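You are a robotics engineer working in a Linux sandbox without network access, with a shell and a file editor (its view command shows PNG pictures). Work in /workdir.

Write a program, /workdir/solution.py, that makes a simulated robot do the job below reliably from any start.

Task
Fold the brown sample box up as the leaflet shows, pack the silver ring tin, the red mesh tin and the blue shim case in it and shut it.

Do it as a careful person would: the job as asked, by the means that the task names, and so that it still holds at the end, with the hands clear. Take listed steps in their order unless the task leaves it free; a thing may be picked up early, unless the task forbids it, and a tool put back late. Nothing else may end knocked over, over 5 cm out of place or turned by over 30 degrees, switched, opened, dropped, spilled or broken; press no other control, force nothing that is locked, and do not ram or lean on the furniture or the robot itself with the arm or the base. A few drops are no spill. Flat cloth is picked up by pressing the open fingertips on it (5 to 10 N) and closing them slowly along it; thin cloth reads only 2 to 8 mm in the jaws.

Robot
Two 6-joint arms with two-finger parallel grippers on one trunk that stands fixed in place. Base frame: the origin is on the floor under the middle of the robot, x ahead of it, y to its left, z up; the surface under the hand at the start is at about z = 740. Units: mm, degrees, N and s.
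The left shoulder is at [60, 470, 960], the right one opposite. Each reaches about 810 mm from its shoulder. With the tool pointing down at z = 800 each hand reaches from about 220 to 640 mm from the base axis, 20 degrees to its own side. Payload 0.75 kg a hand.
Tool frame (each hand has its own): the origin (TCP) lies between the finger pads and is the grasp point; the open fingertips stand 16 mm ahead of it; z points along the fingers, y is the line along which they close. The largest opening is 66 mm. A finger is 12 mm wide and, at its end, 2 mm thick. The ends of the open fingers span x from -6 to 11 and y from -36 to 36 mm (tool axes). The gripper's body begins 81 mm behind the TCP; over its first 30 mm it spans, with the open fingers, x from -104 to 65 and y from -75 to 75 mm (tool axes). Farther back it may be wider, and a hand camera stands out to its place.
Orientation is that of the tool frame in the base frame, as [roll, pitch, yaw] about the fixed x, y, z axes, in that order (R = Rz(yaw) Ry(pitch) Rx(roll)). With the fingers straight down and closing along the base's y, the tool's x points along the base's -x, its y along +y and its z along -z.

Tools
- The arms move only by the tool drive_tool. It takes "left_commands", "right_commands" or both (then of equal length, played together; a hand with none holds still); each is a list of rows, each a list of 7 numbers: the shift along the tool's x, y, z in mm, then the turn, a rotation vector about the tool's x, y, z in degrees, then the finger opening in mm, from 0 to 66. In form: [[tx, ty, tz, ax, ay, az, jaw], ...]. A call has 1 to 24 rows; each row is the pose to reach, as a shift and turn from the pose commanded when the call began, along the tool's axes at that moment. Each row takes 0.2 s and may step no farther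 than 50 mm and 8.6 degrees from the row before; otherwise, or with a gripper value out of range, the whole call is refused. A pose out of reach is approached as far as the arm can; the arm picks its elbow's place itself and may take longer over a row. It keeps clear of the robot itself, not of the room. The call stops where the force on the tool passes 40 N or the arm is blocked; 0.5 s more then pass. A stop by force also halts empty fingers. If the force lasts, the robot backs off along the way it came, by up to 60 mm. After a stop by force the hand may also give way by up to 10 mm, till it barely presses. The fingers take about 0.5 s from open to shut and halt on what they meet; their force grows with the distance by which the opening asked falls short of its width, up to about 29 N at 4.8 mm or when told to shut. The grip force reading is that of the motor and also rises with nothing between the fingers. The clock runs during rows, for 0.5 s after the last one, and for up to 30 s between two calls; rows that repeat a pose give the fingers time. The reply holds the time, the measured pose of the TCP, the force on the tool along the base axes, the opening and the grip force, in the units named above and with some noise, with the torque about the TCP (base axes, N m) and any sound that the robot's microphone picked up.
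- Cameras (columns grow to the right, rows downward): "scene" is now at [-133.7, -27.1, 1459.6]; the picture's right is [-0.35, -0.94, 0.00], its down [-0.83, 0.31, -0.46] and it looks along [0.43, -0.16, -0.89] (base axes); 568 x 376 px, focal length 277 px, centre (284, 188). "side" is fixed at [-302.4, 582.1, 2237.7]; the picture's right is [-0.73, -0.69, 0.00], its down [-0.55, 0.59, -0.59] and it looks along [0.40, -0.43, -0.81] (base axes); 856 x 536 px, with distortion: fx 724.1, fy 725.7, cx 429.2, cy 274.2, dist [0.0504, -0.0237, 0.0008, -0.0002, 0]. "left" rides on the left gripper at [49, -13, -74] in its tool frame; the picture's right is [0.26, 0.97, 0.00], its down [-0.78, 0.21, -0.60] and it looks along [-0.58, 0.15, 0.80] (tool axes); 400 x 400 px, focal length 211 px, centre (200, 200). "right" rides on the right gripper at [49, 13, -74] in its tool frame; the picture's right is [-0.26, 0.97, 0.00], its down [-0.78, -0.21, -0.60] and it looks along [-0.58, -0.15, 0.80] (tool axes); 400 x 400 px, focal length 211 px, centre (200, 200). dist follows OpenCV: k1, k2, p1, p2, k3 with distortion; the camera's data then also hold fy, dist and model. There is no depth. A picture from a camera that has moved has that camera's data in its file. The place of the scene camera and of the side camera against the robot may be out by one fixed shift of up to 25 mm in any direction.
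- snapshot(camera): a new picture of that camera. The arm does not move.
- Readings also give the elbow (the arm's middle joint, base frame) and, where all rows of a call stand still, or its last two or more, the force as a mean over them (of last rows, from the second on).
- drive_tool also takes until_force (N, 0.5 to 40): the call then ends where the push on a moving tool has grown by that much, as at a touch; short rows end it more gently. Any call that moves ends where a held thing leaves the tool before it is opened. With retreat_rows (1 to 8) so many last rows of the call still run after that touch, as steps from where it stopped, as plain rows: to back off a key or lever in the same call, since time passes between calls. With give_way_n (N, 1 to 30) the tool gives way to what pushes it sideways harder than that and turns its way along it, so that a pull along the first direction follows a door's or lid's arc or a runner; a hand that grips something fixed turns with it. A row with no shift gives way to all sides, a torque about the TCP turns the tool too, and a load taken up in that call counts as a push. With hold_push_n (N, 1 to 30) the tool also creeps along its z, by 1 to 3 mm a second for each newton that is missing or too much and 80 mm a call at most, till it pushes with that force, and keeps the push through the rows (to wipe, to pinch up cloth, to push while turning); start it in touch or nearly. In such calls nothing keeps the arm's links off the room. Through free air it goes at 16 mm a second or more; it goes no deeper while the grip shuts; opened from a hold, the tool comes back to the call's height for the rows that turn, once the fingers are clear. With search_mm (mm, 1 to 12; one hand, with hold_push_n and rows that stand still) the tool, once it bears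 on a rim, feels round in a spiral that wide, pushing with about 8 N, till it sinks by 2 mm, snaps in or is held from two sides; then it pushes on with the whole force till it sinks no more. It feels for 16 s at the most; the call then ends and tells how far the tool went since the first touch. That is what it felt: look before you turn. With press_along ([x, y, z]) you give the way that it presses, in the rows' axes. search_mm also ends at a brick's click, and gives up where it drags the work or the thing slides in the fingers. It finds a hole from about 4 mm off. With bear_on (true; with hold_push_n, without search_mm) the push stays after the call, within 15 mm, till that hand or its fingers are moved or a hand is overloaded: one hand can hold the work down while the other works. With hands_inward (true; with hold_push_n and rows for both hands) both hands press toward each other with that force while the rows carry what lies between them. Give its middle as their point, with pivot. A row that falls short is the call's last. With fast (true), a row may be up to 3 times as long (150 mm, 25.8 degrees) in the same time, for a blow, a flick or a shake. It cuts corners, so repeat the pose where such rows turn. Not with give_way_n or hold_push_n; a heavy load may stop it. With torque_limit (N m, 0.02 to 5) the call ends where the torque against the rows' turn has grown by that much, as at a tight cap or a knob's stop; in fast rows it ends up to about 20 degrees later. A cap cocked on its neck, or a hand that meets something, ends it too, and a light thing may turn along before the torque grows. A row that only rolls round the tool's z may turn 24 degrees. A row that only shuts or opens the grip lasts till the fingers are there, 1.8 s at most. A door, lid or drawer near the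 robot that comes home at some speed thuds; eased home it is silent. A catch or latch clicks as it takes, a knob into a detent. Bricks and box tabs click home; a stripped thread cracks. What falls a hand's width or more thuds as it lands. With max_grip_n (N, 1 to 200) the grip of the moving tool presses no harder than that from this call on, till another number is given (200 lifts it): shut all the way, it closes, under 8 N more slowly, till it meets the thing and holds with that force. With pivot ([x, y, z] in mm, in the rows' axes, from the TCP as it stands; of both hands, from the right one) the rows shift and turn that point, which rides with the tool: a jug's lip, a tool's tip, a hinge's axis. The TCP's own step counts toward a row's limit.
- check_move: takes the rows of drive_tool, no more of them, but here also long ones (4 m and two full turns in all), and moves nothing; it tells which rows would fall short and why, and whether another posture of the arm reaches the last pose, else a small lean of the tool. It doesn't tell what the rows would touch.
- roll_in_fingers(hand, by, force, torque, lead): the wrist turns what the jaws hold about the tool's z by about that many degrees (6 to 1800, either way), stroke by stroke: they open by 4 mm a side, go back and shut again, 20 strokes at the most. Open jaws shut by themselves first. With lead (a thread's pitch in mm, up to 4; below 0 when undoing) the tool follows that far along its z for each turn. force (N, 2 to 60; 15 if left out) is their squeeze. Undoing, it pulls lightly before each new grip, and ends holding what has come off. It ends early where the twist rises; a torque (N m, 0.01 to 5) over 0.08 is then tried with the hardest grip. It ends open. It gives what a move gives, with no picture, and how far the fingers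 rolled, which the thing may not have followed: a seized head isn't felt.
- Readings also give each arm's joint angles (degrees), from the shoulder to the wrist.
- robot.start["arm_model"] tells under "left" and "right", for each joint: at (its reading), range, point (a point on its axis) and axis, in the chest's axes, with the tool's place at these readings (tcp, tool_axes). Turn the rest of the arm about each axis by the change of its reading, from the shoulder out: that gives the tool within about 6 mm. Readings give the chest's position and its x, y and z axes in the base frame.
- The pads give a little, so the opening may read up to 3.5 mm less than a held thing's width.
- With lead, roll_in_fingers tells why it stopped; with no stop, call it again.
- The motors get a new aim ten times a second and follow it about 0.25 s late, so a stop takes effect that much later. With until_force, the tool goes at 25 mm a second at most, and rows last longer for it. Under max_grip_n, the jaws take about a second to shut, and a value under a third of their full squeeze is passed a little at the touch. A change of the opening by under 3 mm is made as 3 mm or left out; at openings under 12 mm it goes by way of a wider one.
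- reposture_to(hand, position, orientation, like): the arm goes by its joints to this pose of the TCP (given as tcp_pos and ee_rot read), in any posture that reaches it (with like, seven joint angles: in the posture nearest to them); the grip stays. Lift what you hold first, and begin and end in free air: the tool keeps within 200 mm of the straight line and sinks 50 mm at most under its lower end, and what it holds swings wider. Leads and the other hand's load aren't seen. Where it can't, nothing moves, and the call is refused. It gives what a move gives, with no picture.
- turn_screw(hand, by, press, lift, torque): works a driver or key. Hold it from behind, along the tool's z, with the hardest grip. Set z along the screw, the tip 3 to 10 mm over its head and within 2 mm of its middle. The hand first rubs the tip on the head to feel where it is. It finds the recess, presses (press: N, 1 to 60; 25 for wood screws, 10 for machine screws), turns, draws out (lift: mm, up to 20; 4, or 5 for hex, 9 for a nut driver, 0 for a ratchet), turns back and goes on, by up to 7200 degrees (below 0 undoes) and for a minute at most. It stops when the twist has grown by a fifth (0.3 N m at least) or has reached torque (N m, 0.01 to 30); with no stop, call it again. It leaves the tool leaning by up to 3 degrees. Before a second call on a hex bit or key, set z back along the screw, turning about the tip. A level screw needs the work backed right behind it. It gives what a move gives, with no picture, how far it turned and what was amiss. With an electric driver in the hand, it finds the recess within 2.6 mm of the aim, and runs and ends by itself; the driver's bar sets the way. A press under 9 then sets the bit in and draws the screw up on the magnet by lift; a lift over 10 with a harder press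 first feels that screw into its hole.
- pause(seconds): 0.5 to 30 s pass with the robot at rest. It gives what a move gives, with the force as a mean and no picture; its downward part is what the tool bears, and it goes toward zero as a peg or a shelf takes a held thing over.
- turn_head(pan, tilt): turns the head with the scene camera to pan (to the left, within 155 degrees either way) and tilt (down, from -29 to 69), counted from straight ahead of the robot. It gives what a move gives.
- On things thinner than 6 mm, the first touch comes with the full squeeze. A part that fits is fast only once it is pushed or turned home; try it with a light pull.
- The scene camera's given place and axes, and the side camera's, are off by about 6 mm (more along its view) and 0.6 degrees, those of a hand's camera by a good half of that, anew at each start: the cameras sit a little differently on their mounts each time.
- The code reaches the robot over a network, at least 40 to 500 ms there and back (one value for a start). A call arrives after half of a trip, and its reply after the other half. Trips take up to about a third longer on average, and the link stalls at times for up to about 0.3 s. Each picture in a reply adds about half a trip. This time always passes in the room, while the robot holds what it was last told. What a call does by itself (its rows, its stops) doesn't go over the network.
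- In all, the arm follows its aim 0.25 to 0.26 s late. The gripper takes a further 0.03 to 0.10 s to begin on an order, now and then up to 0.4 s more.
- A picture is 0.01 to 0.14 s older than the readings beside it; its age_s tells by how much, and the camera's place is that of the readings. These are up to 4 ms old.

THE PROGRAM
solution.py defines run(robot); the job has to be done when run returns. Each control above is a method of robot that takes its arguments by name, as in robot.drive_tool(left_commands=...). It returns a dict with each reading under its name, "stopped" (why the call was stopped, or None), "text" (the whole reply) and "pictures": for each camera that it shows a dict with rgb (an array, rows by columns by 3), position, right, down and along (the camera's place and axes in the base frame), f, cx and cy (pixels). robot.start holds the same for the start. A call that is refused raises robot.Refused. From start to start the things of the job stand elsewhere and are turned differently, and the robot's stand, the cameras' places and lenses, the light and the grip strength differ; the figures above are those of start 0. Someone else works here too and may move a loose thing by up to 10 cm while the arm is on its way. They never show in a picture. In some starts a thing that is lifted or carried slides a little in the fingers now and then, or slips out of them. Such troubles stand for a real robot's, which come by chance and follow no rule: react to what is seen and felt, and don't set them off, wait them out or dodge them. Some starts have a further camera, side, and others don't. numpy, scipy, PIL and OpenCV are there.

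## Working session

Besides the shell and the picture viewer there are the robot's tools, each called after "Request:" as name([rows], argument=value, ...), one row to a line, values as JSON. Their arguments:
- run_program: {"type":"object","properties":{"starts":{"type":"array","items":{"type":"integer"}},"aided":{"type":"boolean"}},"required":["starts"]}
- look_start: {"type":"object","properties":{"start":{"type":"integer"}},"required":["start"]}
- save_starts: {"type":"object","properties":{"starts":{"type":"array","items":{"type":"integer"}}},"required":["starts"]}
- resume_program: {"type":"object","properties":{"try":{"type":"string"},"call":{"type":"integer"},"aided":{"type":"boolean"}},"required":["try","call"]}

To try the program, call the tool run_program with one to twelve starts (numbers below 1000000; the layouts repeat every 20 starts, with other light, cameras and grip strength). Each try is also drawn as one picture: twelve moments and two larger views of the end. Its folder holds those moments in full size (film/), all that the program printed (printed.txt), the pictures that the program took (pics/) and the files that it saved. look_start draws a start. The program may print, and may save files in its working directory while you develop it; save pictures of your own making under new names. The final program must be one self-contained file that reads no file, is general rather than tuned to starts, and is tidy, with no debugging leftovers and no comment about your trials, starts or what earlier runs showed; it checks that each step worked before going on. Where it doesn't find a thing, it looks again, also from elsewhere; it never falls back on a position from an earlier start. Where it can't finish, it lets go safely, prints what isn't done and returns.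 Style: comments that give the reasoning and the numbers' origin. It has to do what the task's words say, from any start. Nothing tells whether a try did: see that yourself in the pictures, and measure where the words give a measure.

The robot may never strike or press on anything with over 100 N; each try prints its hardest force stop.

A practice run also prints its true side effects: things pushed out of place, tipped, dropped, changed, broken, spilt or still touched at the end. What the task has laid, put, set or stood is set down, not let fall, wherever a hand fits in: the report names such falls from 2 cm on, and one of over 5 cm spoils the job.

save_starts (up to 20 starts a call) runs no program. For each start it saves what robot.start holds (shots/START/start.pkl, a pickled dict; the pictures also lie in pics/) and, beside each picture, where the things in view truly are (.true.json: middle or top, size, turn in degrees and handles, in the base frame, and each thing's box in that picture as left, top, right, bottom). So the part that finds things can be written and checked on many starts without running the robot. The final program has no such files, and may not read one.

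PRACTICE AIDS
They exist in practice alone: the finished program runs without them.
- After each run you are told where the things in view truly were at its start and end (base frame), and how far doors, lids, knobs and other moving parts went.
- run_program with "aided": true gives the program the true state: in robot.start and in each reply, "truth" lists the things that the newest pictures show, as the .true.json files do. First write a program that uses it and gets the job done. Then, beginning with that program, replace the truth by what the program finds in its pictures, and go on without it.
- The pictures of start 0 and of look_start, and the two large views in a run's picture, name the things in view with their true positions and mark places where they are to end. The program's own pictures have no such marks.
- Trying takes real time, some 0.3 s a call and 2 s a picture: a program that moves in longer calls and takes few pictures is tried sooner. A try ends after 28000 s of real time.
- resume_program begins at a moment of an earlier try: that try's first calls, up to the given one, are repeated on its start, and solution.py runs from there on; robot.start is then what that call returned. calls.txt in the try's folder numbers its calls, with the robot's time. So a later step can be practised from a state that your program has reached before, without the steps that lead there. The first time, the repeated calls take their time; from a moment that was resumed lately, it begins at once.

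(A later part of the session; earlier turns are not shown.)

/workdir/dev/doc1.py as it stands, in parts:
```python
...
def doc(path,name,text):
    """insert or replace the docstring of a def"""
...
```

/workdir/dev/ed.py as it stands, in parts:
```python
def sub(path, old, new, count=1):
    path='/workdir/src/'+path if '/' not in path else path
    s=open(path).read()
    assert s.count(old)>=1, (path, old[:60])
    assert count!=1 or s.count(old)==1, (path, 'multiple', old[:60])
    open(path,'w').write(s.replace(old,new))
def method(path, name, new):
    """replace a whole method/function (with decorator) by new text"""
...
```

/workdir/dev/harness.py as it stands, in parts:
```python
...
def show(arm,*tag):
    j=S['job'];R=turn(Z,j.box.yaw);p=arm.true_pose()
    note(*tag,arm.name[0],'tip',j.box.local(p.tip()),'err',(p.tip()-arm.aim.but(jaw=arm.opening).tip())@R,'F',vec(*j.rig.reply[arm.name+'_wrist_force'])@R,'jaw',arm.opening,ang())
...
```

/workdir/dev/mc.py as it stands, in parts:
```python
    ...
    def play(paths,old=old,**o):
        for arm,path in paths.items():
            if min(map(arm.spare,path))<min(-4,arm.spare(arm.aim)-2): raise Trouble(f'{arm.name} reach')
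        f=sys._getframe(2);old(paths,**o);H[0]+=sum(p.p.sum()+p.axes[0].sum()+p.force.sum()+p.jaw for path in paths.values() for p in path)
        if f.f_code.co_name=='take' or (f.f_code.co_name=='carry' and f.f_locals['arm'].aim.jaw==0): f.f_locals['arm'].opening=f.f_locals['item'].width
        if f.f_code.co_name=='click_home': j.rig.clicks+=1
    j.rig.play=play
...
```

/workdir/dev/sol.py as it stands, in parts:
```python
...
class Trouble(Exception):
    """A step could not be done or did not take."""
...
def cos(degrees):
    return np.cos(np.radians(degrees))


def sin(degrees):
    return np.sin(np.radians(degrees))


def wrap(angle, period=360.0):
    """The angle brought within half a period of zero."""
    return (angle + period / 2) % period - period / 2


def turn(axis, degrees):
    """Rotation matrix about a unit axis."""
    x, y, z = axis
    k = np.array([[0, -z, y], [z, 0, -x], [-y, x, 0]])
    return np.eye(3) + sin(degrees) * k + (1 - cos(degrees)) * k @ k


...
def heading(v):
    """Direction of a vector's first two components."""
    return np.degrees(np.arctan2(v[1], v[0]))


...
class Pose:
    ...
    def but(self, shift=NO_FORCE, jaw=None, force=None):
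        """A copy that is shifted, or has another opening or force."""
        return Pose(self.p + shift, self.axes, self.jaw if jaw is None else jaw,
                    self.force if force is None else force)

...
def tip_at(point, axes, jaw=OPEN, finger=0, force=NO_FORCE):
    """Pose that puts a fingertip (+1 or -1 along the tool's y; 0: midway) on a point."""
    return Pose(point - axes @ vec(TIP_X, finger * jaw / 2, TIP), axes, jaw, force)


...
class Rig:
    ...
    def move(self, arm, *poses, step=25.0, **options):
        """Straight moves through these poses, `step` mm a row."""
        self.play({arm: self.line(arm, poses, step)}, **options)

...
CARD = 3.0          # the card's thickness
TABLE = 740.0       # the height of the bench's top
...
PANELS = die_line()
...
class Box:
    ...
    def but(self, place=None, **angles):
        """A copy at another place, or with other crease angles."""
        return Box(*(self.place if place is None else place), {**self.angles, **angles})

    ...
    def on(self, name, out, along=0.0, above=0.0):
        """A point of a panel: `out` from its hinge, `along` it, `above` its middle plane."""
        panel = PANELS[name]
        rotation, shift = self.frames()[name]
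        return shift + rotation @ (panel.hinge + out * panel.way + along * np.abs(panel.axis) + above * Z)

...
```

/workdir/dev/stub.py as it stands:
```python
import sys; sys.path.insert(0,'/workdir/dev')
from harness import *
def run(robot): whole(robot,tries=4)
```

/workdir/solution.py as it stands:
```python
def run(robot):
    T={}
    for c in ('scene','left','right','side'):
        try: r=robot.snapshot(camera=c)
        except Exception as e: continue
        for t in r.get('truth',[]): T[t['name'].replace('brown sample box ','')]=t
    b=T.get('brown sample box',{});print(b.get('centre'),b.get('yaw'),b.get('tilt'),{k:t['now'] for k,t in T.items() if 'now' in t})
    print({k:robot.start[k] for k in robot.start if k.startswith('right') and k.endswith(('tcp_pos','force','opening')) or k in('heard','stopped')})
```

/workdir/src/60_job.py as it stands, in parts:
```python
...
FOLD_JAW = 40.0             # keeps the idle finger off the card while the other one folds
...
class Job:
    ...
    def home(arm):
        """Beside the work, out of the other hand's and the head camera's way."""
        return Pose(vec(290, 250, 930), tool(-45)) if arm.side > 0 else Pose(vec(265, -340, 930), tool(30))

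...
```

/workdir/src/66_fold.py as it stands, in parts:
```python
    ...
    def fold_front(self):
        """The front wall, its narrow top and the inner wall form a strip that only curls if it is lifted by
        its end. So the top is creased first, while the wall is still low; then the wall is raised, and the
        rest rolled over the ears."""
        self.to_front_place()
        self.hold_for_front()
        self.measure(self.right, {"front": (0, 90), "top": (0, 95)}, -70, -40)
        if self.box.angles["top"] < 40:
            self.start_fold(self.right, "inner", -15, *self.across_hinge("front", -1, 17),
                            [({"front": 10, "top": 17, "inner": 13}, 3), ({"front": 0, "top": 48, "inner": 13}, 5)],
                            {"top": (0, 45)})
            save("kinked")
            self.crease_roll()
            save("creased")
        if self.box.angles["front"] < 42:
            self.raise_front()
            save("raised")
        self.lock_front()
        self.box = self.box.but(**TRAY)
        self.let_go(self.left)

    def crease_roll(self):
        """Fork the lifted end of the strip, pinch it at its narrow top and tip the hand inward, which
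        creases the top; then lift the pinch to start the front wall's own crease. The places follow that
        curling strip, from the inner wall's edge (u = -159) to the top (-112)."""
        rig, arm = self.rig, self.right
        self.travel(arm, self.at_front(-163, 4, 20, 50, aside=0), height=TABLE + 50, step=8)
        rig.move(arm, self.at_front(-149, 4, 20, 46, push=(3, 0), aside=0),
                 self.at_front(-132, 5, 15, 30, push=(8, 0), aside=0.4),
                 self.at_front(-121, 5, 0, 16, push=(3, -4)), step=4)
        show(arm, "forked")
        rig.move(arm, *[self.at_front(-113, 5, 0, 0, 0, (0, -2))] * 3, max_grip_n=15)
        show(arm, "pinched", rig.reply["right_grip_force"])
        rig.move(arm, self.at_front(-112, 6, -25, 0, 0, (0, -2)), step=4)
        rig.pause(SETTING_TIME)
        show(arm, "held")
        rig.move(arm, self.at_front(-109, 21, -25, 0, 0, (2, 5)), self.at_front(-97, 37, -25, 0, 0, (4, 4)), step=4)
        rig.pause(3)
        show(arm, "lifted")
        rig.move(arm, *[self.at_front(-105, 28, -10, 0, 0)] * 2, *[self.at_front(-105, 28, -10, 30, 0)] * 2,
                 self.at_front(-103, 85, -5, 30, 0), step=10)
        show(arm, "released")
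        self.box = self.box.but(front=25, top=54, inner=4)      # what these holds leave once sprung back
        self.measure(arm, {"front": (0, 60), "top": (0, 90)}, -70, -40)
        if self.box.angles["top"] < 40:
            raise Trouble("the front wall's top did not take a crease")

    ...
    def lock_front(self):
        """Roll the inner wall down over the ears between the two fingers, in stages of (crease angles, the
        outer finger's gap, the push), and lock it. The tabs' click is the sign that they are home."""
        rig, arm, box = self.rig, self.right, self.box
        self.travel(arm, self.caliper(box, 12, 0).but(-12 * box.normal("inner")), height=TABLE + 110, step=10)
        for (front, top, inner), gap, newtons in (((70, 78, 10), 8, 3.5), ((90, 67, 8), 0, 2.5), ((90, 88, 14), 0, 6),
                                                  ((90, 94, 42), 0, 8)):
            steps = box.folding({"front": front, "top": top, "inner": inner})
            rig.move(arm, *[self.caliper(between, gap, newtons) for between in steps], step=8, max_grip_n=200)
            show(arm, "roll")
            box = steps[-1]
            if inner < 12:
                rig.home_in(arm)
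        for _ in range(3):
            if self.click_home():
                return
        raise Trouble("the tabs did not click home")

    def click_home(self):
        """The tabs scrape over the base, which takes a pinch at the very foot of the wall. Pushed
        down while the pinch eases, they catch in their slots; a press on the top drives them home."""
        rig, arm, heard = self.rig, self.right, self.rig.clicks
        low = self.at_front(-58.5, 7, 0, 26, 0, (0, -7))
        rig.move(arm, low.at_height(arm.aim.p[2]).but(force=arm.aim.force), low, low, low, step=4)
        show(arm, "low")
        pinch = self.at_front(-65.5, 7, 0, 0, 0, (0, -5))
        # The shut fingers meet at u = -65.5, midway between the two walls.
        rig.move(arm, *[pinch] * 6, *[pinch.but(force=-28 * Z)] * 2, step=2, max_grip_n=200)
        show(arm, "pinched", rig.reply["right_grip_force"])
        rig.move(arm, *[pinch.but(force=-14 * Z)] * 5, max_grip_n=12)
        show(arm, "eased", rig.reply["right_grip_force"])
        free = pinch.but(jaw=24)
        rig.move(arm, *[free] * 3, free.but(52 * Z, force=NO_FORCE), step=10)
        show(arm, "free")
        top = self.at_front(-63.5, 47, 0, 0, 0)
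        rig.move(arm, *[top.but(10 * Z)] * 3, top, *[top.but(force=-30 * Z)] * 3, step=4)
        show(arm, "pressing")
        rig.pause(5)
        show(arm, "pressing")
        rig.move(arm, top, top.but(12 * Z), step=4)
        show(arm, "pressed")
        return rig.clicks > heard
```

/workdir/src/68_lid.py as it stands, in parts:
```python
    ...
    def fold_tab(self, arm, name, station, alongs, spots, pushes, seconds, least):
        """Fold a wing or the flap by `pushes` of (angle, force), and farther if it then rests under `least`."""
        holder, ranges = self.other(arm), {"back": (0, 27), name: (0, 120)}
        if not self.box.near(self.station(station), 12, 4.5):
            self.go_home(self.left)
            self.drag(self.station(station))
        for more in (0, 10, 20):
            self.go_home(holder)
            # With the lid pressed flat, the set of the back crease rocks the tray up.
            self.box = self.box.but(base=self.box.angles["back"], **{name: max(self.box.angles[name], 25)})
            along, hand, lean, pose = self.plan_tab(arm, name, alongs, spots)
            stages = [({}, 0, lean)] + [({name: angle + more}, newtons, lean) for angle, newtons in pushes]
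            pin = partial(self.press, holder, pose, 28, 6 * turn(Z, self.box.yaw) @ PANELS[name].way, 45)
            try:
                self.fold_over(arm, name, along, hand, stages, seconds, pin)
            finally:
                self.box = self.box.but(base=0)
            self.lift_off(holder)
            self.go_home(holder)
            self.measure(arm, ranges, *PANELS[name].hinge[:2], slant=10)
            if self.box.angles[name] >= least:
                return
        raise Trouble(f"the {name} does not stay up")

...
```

```bash
cd /workdir && cat src/60_job.py src/64_hold.py
```

```text
# ---------------------------------------------------------------- the job

CRUISE = TABLE + 130        # TCP height that clears the box's walls and the items
# The arms reach the card only in a narrow band between the robot's plate, the cart and the
# leaflet, so the box is slid to a station for each group of folds: x, y and heading of its base,
# and how far that may go along with the bench before a hand runs out of reach.
STATIONS = {"sides": ((394, -47, -1), (-60, 60)), "ears": ((394, -47, -1), (-25, 48)),
            "front": ((443, -42, 19), (-25, 35)), "flap": ((315, -180, 50), (-25, 35)),
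            "lid": ((311, -10, 11), (-40, 35))}
# Where an item can wait, in reach but outside all that the box and the hands sweep.
LEFT_SIDINGS = vec((248, 156, 90), (330, 153, 0))
RIGHT_SIDINGS = vec((280, -370, 0), (270, -440, 0))
SETTING_TIME = 9            # a crease takes its set within about 8 s of being held
FOLD_JAW = 40.0             # keeps the idle finger off the card while the other one folds
EDGE_PUSH = 14.0            # with a friction of 0.5, enough to lift an edge against its crease (5 N)


class Job:
    """The task's steps, and what is known of the box and the items as they go on."""

    def __init__(self, robot):
        self.rig = Rig(robot)
        self.left, self.right = self.rig.arms
        self.box = None
        # Sizes as measured in the hand pictures. The berths leave room for the fingers beside each
        # item, and for the wings and the flap along the walls.
        self.ring = Item("silver ring tin", "blue", 54, 54, (15, 20), (-13, 48))
        self.mesh = Item("red mesh tin", "red", 46, 46, (20, 23), (-16, -51))
        self.case = Item("blue shim case", "blue", 40, 60, ((15.5, 25), (19.5, 29.5)), (30, -7))
        self.items = self.ring, self.mesh, self.case

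    # ---- getting about

    def other(self, arm):
        return self.left if arm is self.right else self.right

    def on_bench(self, place):
        """A place that goes with the bench, wherever along it the robot stands."""
        return place + self.left.aside * Y

    def station(self, name):
        """Where the box has to lie for a group of folds."""
        place, follows = STATIONS[name]
        return vec(*place) + np.clip(self.left.aside, *follows) * Y

    @staticmethod
    def home(arm):
        """Beside the work, out of the other hand's and the head camera's way."""
        return Pose(vec(290, 250, 930), tool(-45)) if arm.side > 0 else Pose(vec(265, -340, 930), tool(30))

    def travel(self, arm, pose, height=CRUISE, step=25.0):
        """Up, across and down to a pose. If that way comes near the box, the room or the
        other hand, it is taken higher or its middle is pushed aside."""
        other = self.other(arm)
        busy, things = cKDTree(other.bulk(other.aim)), cKDTree(self.obstacles())

        def crowding(p):
            """Grows as the hand comes within 20 mm of the things or 28 mm of the other hand."""
            bulk = arm.bulk(p)
            return max(0, 8 - min(arm.room(p), clearance(busy, bulk) - 20, clearance(things, bulk) - 12,
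                                  10 + arm.spare(p))) ** 2
        best = (np.inf, None)
        for detour, (aside, more) in enumerate(product(range(5), (0, 45, 90))):
            start, over = (arm.aloft(p, height + more) for p in (arm.aim, pose))
            across = arm.swing(start, over)
            if aside:
                middle = across[len(across) // 2]
                middle = middle.but((-60 * X, 50 * Y * arm.side, vec(330, -170, middle.p[2]) - middle.p,
                                     vec(-60, 90 * arm.side, 30))[aside - 1])
                across = arm.swing(start, middle) + arm.swing(middle, over)
            up = arm.between(arm.aim, start, 25) if start is not arm.aim else []
            down = arm.between(over, pose, step)
            # Near its ends a way may have to be tight, so only what lies between them is weighed.
            cost = 25 * detour + sum(map(crowding, up[1:] + across + arm.between(over, pose, 25)[:-2]))
            best = min(best, (cost, up + self.rig.line(arm, across, 40, start) + down), key=lambda b: b[0])
            if best[0] <= 25 * (detour + 1):
                break
        if detour: note("travel", sys._getframe(1).f_code.co_name, detour, best[0])
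        self.rig.play({arm: best[1] + [pose]})

    def go_home(self, arm):
        """Park the hand. At home its commanded pose is made exact again, if a stop has left it in doubt."""
        if np.linalg.norm(arm.aim.p - self.home(arm).p) > 1:
            self.travel(arm, self.home(arm))
        if not arm.pinned:
            self.rig.pin(arm, self.home(arm))

    def back_off(self):
        """Ease off, let go, draw the fingers back the way they point and go home."""
        for arm in (self.right, self.left):
            if arm.aim.p[2] < CRUISE + 50:
                loose = arm.aim.but(jaw=min(arm.opening + 12, OPEN), force=NO_FORCE)
                back = max((loose.but(-50 * loose.axes[:, 2]), loose.but(50 * Z)), key=lambda p: min(arm.spare(p), 0))
                with suppress(Trouble):
                    self.rig.move(arm, arm.aim.but(force=NO_FORCE), loose, loose, loose, back, step=8)
        for arm in (self.right, self.left):
            with suppress(Trouble):
                self.go_home(arm)

    def persist(self, step, *arguments, tries=4):
        """Do a step. Each step begins by looking, so after a mishap it can simply begin again."""
        for left in reversed(range(tries)):
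            try:
                return step(*arguments)
            except Trouble as trouble:
                print(f"{step.__name__}: {trouble}")
                note("TROUBLE", step.__name__, trouble, ang())
                self.back_off()
                if not left:
                    raise

    def choose(self, arm, options, make_path, work=None):
        """The first option whose path is comfortably in reach and keeps the hand's body off the
        bench, the things, the room and the other hand (where it is, or at the poses of its
        coming `work`); failing that, the best one."""
        other, things = self.other(arm), cKDTree(self.obstacles())
        busy = cKDTree(np.vstack([other.bulk(pose) for pose in work or [other.aim]]))

        def margins(pose):
            body, bulk = pose.p + BODY @ pose.axes.T, arm.bulk(pose)
            return (body[:, 2].min() - TABLE - 12, clearance(things, body) - 8, clearance(busy, bulk) - 20,
                    arm.room(pose) + 3)
        best = (-7, None, None)
        for option in options:
            path = make_path(*option)
            if not path:
                continue
            whole = path + [pose.at_height(max(CRUISE, pose.p[2])) for pose in (path[0], path[-1])]
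            rolls = np.array([arm.reading_for(pose)[5] for pose in whole])
            margin = min(3 * (min(map(arm.spare, whole)) - 1), (170 - np.abs(rolls).max()) / 2.5)
            debug(option, margin, path, margins)
            if margin > best[0] and np.ptp(rolls) < 240:
                margin = min(margin, np.min([margins(pose) for pose in path[::-3] + path[:1]]))
                best = max(best, (margin, option, path), key=lambda b: b[0])
                if margin > 12:
                    break
        if best[0] < 12: note("choose", sys._getframe(1).f_code.co_name, best[0], [o for o in best[1] or [] if np.ndim(o) == 0])
        if best[2] is None:
            raise Trouble(f"the {arm.name} hand has no room to work")
        return best[1:]

    @staticmethod
    def viewpoint(arm, target, axes, distance):
        """Pose from which the target shows in the half of the picture that the fingers leave free."""
        camera = arm.camera(Pose(np.zeros(3), axes))
        return Pose(target - camera.position - distance * unit(camera.axes @ vec(0, -0.4, 1)), axes)

    # ---- finding the blank and calibrating on it

    def overviews(self):
        """Pictures of the whole work place, the hands being out of the way: from the head, turned
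        three ways, and then from each hand."""
        for pan, tilt in ((-8, 56), (10, 48), (-28, 48)):
            yield self.rig.overview(pan, tilt)
        for arm in self.rig.arms:
            picture = self.look_from(arm, vec(380, -40 + 60 * arm.side, TABLE), 330, 20)
            self.go_home(arm)
            yield picture

    def spot_blank(self):
        """First, rough places of the bench's end and of the blank. Gives the latter."""
        end = blank = None
        for picture in self.overviews():
            end = end or find_bench_end(picture)
            self.left.aside = self.right.aside = (end or BENCH_END) - BENCH_END
            place, match = search_blank(picture, Box(*self.on_bench(vec(350, -120, 0))), 220, np.arange(-75, 76, 3))
            blank = place if match > 0.5 else blank
            if end and blank is not None:
                return blank
        raise Trouble("the flat box is not to be seen" if end else "the bench's end is not to be seen")

    def calibration_views(self, arm):
        """Varied views of the blank, the first from high up, that the arm can take."""
        s, middle = arm.side, self.box.point(45, 0)
        toward = heading(arm.shoulder - middle)
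        views = []
        for yaw, lean, u, distance in ((90, 10, 45, 310), (60, 30, 100, 230), (10, 25, 20, 230), (120, 20, 0, 220),
                                       (35, 0, -20, 250), (90, 35, -40, 180), (80, 15, 130, 200), (-15, 10, 0, 210)):
            for more in (0, 8, 16, 24):
                pose = self.viewpoint(arm, self.box.point(u, 30 * s), tool(-s * yaw, lean + more, toward), distance)
                if arm.spare(pose) > 4 and arm.room(pose) > 25:
                    views.append(pose)
                    break
        return views

    def calibrate(self):
        """Find the blank and calibrate on it. The camera's mount comes from the fingers at two openings;
        each view of the blank then gives the camera's true pose beside the joints' readings."""
        rig = self.rig
        for arm in rig.arms:
            rig.pin(arm, self.home(arm))
            self.go_home(arm)
        first = self.spot_blank()
        self.box, views = Box(*first), []
        for arm in (self.right, self.left):
            poses = self.calibration_views(arm)
            self.travel(arm, poses[0])
            shots = [(rig.picture(arm), arm.opening)]
            rig.move(arm, *[poses[0].but(jaw=34)] * 3)
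            arm.mount = fit_mount(arm, shots + [(rig.picture(arm), arm.opening)])
            for pose in poses:
                self.travel(arm, pose, height=0)
                picture = rig.picture(arm)
                place, reaches = self.box.place, (12, 7, 4, 3)
                # Until the arm is roughly calibrated, the blank may show several centimetres off.
                if sum(view[0] is arm for view in views) < 2:
                    place, _ = search_blank(picture, self.box, 75, self.box.yaw + np.arange(-15, 16, 3))
                    reaches = (20,) + reaches
                camera, covariance, agreeing = fit_camera(picture, picture.camera, self.box.but(place), reaches)
                if agreeing > 60:
                    views.append((arm, arm.read, place, camera, covariance))
                    self.box.place = fit_offsets(rig.arms, views, first)
                    for each in rig.arms:
                        each.aim = each.true_pose(each.joints).but(jaw=each.aim.jaw)
                note("view", arm.name, agreeing, camera.position - picture.camera.position, self.box.place)
            self.go_home(arm)
            note(arm.name, arm.offset, arm.mount)
            if sum(view[0] is arm for view in views) < 3:
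                raise Trouble(f"the {arm.name} camera has too few good views of the flat box")
        # The first picture is out by as much at the bench's end as it proved to be at the blank.
        self.left.aside = self.right.aside = self.left.aside + self.box.place[1] - first[1]
        note("aside", self.left.aside, self.box.place - first)

    # ---- holding the box down, sliding it and looking at it

    def pressing_pose(self, arm, ways, leans, work=None):
        """A pose that stands the shut fingers on the first point of one of these ways and can
        follow it. The hand leans to its own side, which gives reach and room for the other."""
        things = cKDTree(self.obstacles())

        def along(way, lean, aside, yaw):
            toward = heading(arm.shoulder - way[0]) - aside * arm.side
            axes = tool(toward + yaw * arm.side, lean, toward)
            path = [tip_at(point + 2 * sin(lean) * Z, axes, 0) for point in way]
            fingers = finger_points(path[0])
            if things.query(fingers[fingers[:, 2] > way[0][2] + 9])[0].min() > 5:
                return path + [path[-1].but(60 * Z)]
        return self.choose(arm, product(ways, leans, (0, 25, 50), (-90, -135, 180, 135, 90, 20)), along, work)[1][0]

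    def press(self, arm, pose, newtons, brace=NO_FORCE, above=10):
        """Stand the fingertips on something and push down on it, and sideways by `brace`."""
        self.travel(arm, pose.but(above * Z))
        self.rig.move(arm, pose, pose.but(force=-0.7 * newtons * Z), pose.but(force=brace - newtons * Z), step=4)

    def lift_off(self, *arms):
        """Ease the push first, so that the fingertips drag nothing along as they rise."""
        paths = {}
        for arm in arms:
            eased = arm.aim.but(force=NO_FORCE)
            paths[arm] = self.rig.line(arm, [eased, eased.but(6 * Z)], 3)
            paths[arm] += arm.between(eased.but(6 * Z), eased.but(60 * Z), 20)
        self.rig.play(paths)

    def let_go(self, holder):
        """Clear both hands from the box, the one that holds it down last."""
        self.go_home(self.other(holder))
        self.lift_off(holder)
        self.go_home(holder)

    def hold(self, arm, spots, newtons, brace=NO_FORCE, work=None):
        """Pin the box to the bench at one of these spots. The bench's friction takes only about
        a third of that force, so the hand braces against half of the push that is to come."""
        self.go_home(self.other(arm))
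        ways = [[self.box.point(*spot, CARD)] for spot in spots]
        self.press(arm, self.pressing_pose(arm, ways, (25, 32, 40), work), newtons, brace)

    def locate(self, picture):
        """Update the box's place from a picture; a wider search follows if it was moved. Tells whether half
        of the expected outline, and 30 of its points, bear the place out."""
        box, share, count = fit_place(picture, self.box)
        if share < 0.6 or count < 30:
            place, _ = search_blank(picture, self.box, 130, self.box.yaw + np.arange(-45, 46, 3))
            box, share, count = max((box, share, count), fit_place(picture, self.box.but(place)), key=lambda f: f[2])
        note("locate", box.place - self.box.place, box.place, share, count, ang())
        if share < 0.5 or count < 30:
            return False
        self.box = self.box.but(box.place)
        return True

    def find_box(self, arm, u=30.0, v=0.0, distance=250):
        """Look at the box, from up to three places, and update its place."""
        for du, more in ((0, 0), (50, 50), (-60, 30)):
            if self.locate(self.look_from(arm, self.box.point(u + du, v), distance + more)):
                return
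        raise Trouble("the box is not to be seen")

    def gauge(self, picture, ranges, believed):
        """Update the angles of some creases, each within its (low, high), from a picture. A panel
        that is not at the angle expected can pass for a shift of the whole box; so where the box
        seems to have shifted, the place `believed` before is tried too."""
        expected = self.box  # dev
        evidence = Evidence(picture, self.box)
        starts = [self.box] + [self.box.but(believed)] * (not self.box.near(believed, 4, 1.5))
        self.box = evidence.best(fit_angles(evidence, box, ranges) for box in starts)
        true = truth_angles(); note("gauge", {k: (round(expected.angles[k]), round(self.box.angles[k]), true.get(k)) for k in ranges}, "BAD" if any(abs(self.box.angles[k] - true.get(k, self.box.angles[k])) > 7 for k in ranges) else "", len(starts))

    def measure(self, arm, ranges, u, v, distance=190, slant=30):
        """Look at the box from over (u, v), and update its place and some of its angles. From straight
        above, a wall that leans in looks much like one that leans out; hence the slant."""
        believed = self.box.place
        for more in (0, 60, 110):
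            picture = self.look_from(arm, self.box.point(u, v, 20), distance + more, slant)
            found = self.locate(picture)
            if ranges:
                self.gauge(picture, ranges, believed)
                found = self.locate(picture)
            if found:
                break
        else:
            raise Trouble("the box is not to be seen")
        if not self.box.near(believed, 20, 8):
            raise Trouble("the box has moved")

    def slide(self, goal, left_spots, right_spots):
        """Slide the box under two fingertips, which grip the card better than the bench does. Each hand
        takes the first of its spots (u, v) that is flat card and leaves it room. A slide lands within about
        5 mm and 2 degrees; the hands can work on a box that is up to 14 mm and 5 degrees off its
        station."""
        for mm, degrees in ((14, 5), (9, 3.5), (11, 4), (12, 4.5), (12, 4.5), (12, 4.5)):
            way = goal - self.box.place
            if self.box.near(goal, mm, degrees):
                return
            for arm in self.rig.arms:
                self.go_home(arm)
            stages = [self.box.but(place) for place in np.linspace(self.box.place, goal, 4)]
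            left, right = ([[box.point(*spot, CARD) for box in stages]
                            for spot in spots if self.box.lies_at(self.box.point(*spot))]
                           for spots in (left_spots, right_spots))
            right = self.pressing_pose(self.right, right, (25, 35))
            poses = self.pressing_pose(self.left, left, (25, 35), [right]), right
            for arm, pose in zip(self.rig.arms, poses):
                self.press(arm, pose, 5)
            shifts = [[self.box.but(self.box.place + way * f).point(*self.box.local(pose.tip())) - pose.tip()
                       for f in np.linspace(0, 1, 20)] for pose in poses]
            # The lead of 3.5 N is about what the friction of the bench and the joints takes.
            self.rig.play({arm: [pose.but(d, force=3.5 * min(k / 3, 1) * unit(shift[-1]) - 5 * Z)
                                 for k, d in enumerate(shift)]
                           for arm, pose, shift in zip(self.rig.arms, poses, shifts)})
            show(self.left, "slid"), show(self.right, "slid")
            self.lift_off(*self.rig.arms)
            self.box = self.box.but(goal)
            self.go_home(self.left)
            self.find_box(self.right)
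        raise Trouble("the box could not be slid into reach")

    def to_folding_place(self, station):
        """Slide the box with one fingertip on its left half and one on the right of its lid."""
        self.slide(self.station(station), ((-45, 70), (-20, 112), (30, 70), (45, 112), (-20, 35), (-135, 45)),
                   ((150, -55), (130, -70), (90, -110), (30, -112), (-40, -112), (150, -30)))

    def to_front_place(self):
        """Slide the box, its sides being up, by its base and its front wall."""
        self.slide(self.station("front"), ((35, 40), (15, 40)), ((-135, -50), (-95, -50), (-30, -45)))
```

```bash
cd /workdir && cat > /tmp/e1.py <<'EOF'
exec(open('/workdir/dev/doc1.py').read())
method('66_fold.py','behind','''    @staticmethod
    def behind(box, name, along, axes, finger, newtons=0.0):
        """Pose in which the outer finger bears on a panel of `box`, 12 mm short of its edge. While the
        panel is flatter than the finger, its edge rides on the finger's face and wedges it outward; so the
        finger then reaches up to 5 mm farther under, and pushes square to its own face."""
        outward, way, normal = turn(Z, box.yaw) @ PANELS[name].way, box.way(name), box.normal(name)
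        slope = 85 - np.degrees(np.arcsin(-axes[:, 2] @ outward))
        flatter = slope - 120 - wrap(heading([way @ outward, way[2]]) - 120)
        if flatter > 0:
            way, normal = cos(slope) * outward + sin(slope) * Z, cos(slope) * Z - sin(slope) * outward
        point = box.on(name, PANELS[name].width, along, -CARD / 2) - (12 + np.clip(flatter / 3, 0, 5)) * way
        point[2] = max(point[2], TABLE + 3 + 5 * abs(axes[2, 0]))
        return tip_at(point, axes, FOLD_JAW, finger, newtons * normal)
''')
sub('68_lid.py','stages = [({}, 0, lean)] + [({name: angle + more}','stages = [({}, 3, lean)] + [({name: angle + more}')
sub('66_fold.py','''        for _ in range(3):
            if self.click_home():
                return
        raise Trouble("the tabs did not click home")
''','''        self.tight_pinches += self.click_home()
        if not rig.clicks and self.tight_pinches < 2:
            raise Trouble("the tabs did not click home")
''')
doc('66_fold.py','lock_front','''Roll the inner wall down over the ears between the two fingers, in stages of (crease angles, the
        outer finger's gap, the push), and lock it. The tabs' click is the sign that they are home. A sound
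        can be missed, so having twice brought them over their slots and pressed them in counts as well.''')
sub('66_fold.py','rig, arm, heard = self.rig, self.right, self.rig.clicks','rig, arm = self.rig, self.right')
sub('66_fold.py','''        show(arm, "pinched", rig.reply["right_grip_force"])
        rig.move(arm, *[pinch.but(force=-14 * Z)] * 5''','''        show(arm, "pinched", rig.reply["right_grip_force"])
        tight = arm.opening < 9.3
        rig.move(arm, *[pinch.but(force=-14 * Z)] * 5''')
sub('66_fold.py','''        rig.move(arm, top, top.but(12 * Z), step=4)
        show(arm, "pressed")
        return rig.clicks > heard''','''        rig.move(arm, top, top.but(12 * Z), top.but(25 * Z), step=4)
        show(arm, "pressed")
        return tight''')
doc('66_fold.py','click_home','''The tabs scrape over the base, which takes a pinch at the very foot of the wall. Pushed down while
        the pinch eases, they catch in their slots; a press on the top drives them home. Tells whether the
        pinch closed to the 9 mm of the two walls with the ears between them.''')
sub('60_job.py','''        self.box = None
''','''        self.box = None
        self.tight_pinches = 0
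''')
EOF
python3 /tmp/e1.py && ./build.sh && grep -n -A6 "def lock_front" src/66_fold.py && grep -n -A5 "def click_home" src/66_fold.py && time python3 dev/mc.py 0 2; cat dev/doc1.py | head -40
```

```text
284:    def lock_front(self):
285-        """Roll the inner wall down over the ears between the two fingers, in stages of (crease angles, the
286-        outer finger's gap, the push), and lock it. The tabs' click is the sign that they are home. A sound
287-        can be missed, so having twice brought them over their slots and pressed them in counts as well."""
288-        rig, arm, box = self.rig, self.right, self.box
289-        self.travel(arm, self.caliper(box, 12, 0).but(-12 * box.normal("inner")), height=TABLE + 110, step=10)
290-        for (front, top, inner), gap, newtons in (((70, 78, 10), 8, 3.5), ((90, 67, 8), 0, 2.5), ((90, 88, 14), 0, 6),
302:    def click_home(self):
303-        """The tabs scrape over the base, which takes a pinch at the very foot of the wall. Pushed down
304-        while the pinch eases, they catch in their slots; a press on the top drives them home. Tells whether
305-        the pinch closed to the 9 mm of the two walls with the ears between them."""
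306-        rig, arm = self.rig, self.right
307-        low = self.at_front(-58.5, 7, 0, 26, 0, (0, -7))
seed 0 aside 49 sum 4873236.97
seed 1 aside 3 sum 5247635.83
import sys; sys.path.insert(0,'/workdir/dev')
from ed import *
import re
def doc(path,name,text):
    """insert or replace the docstring of a def"""
    p='/workdir/src/'+path;L=open(p).read().split('\n')
    idx=[i for i,l in enumerate(L) if re.match(r'(    )?(def|class) '+name+r'[(:]',l)];assert len(idx)==1,(name,idx)
    i=idx[0];ind=' '*(len(L[i])-len(L[i].lstrip())+4)
    while not L[i].endswith(':'): i+=1
    k=i+1
    if L[k].strip().startswith('"""'):
        while not (L[k].rstrip().endswith('"""') and (k>i+1 or L[k].count('"""')==2)): k+=1
        k+=1
    import textwrap
    new=[]
    paras=text.strip().split('\n\n')
    paras[0]='"""'+paras[0];paras[-1]+='"""'
    for n,para in enumerate(paras):
        new+=['']*(n>0)+textwrap.wrap(' '.join(para.split()),108,initial_indent=ind,subsequent_indent=ind,break_on_hyphens=False)
    open(p,'w').write('\n'.join(L[:i+1]+new+L[k:]))
real	0m42.065s
user	0m42.042s
sys	0m0.094s
```

```bash
cd /workdir && cp dev/stub.py solution.py
```

```text
(no output)
```

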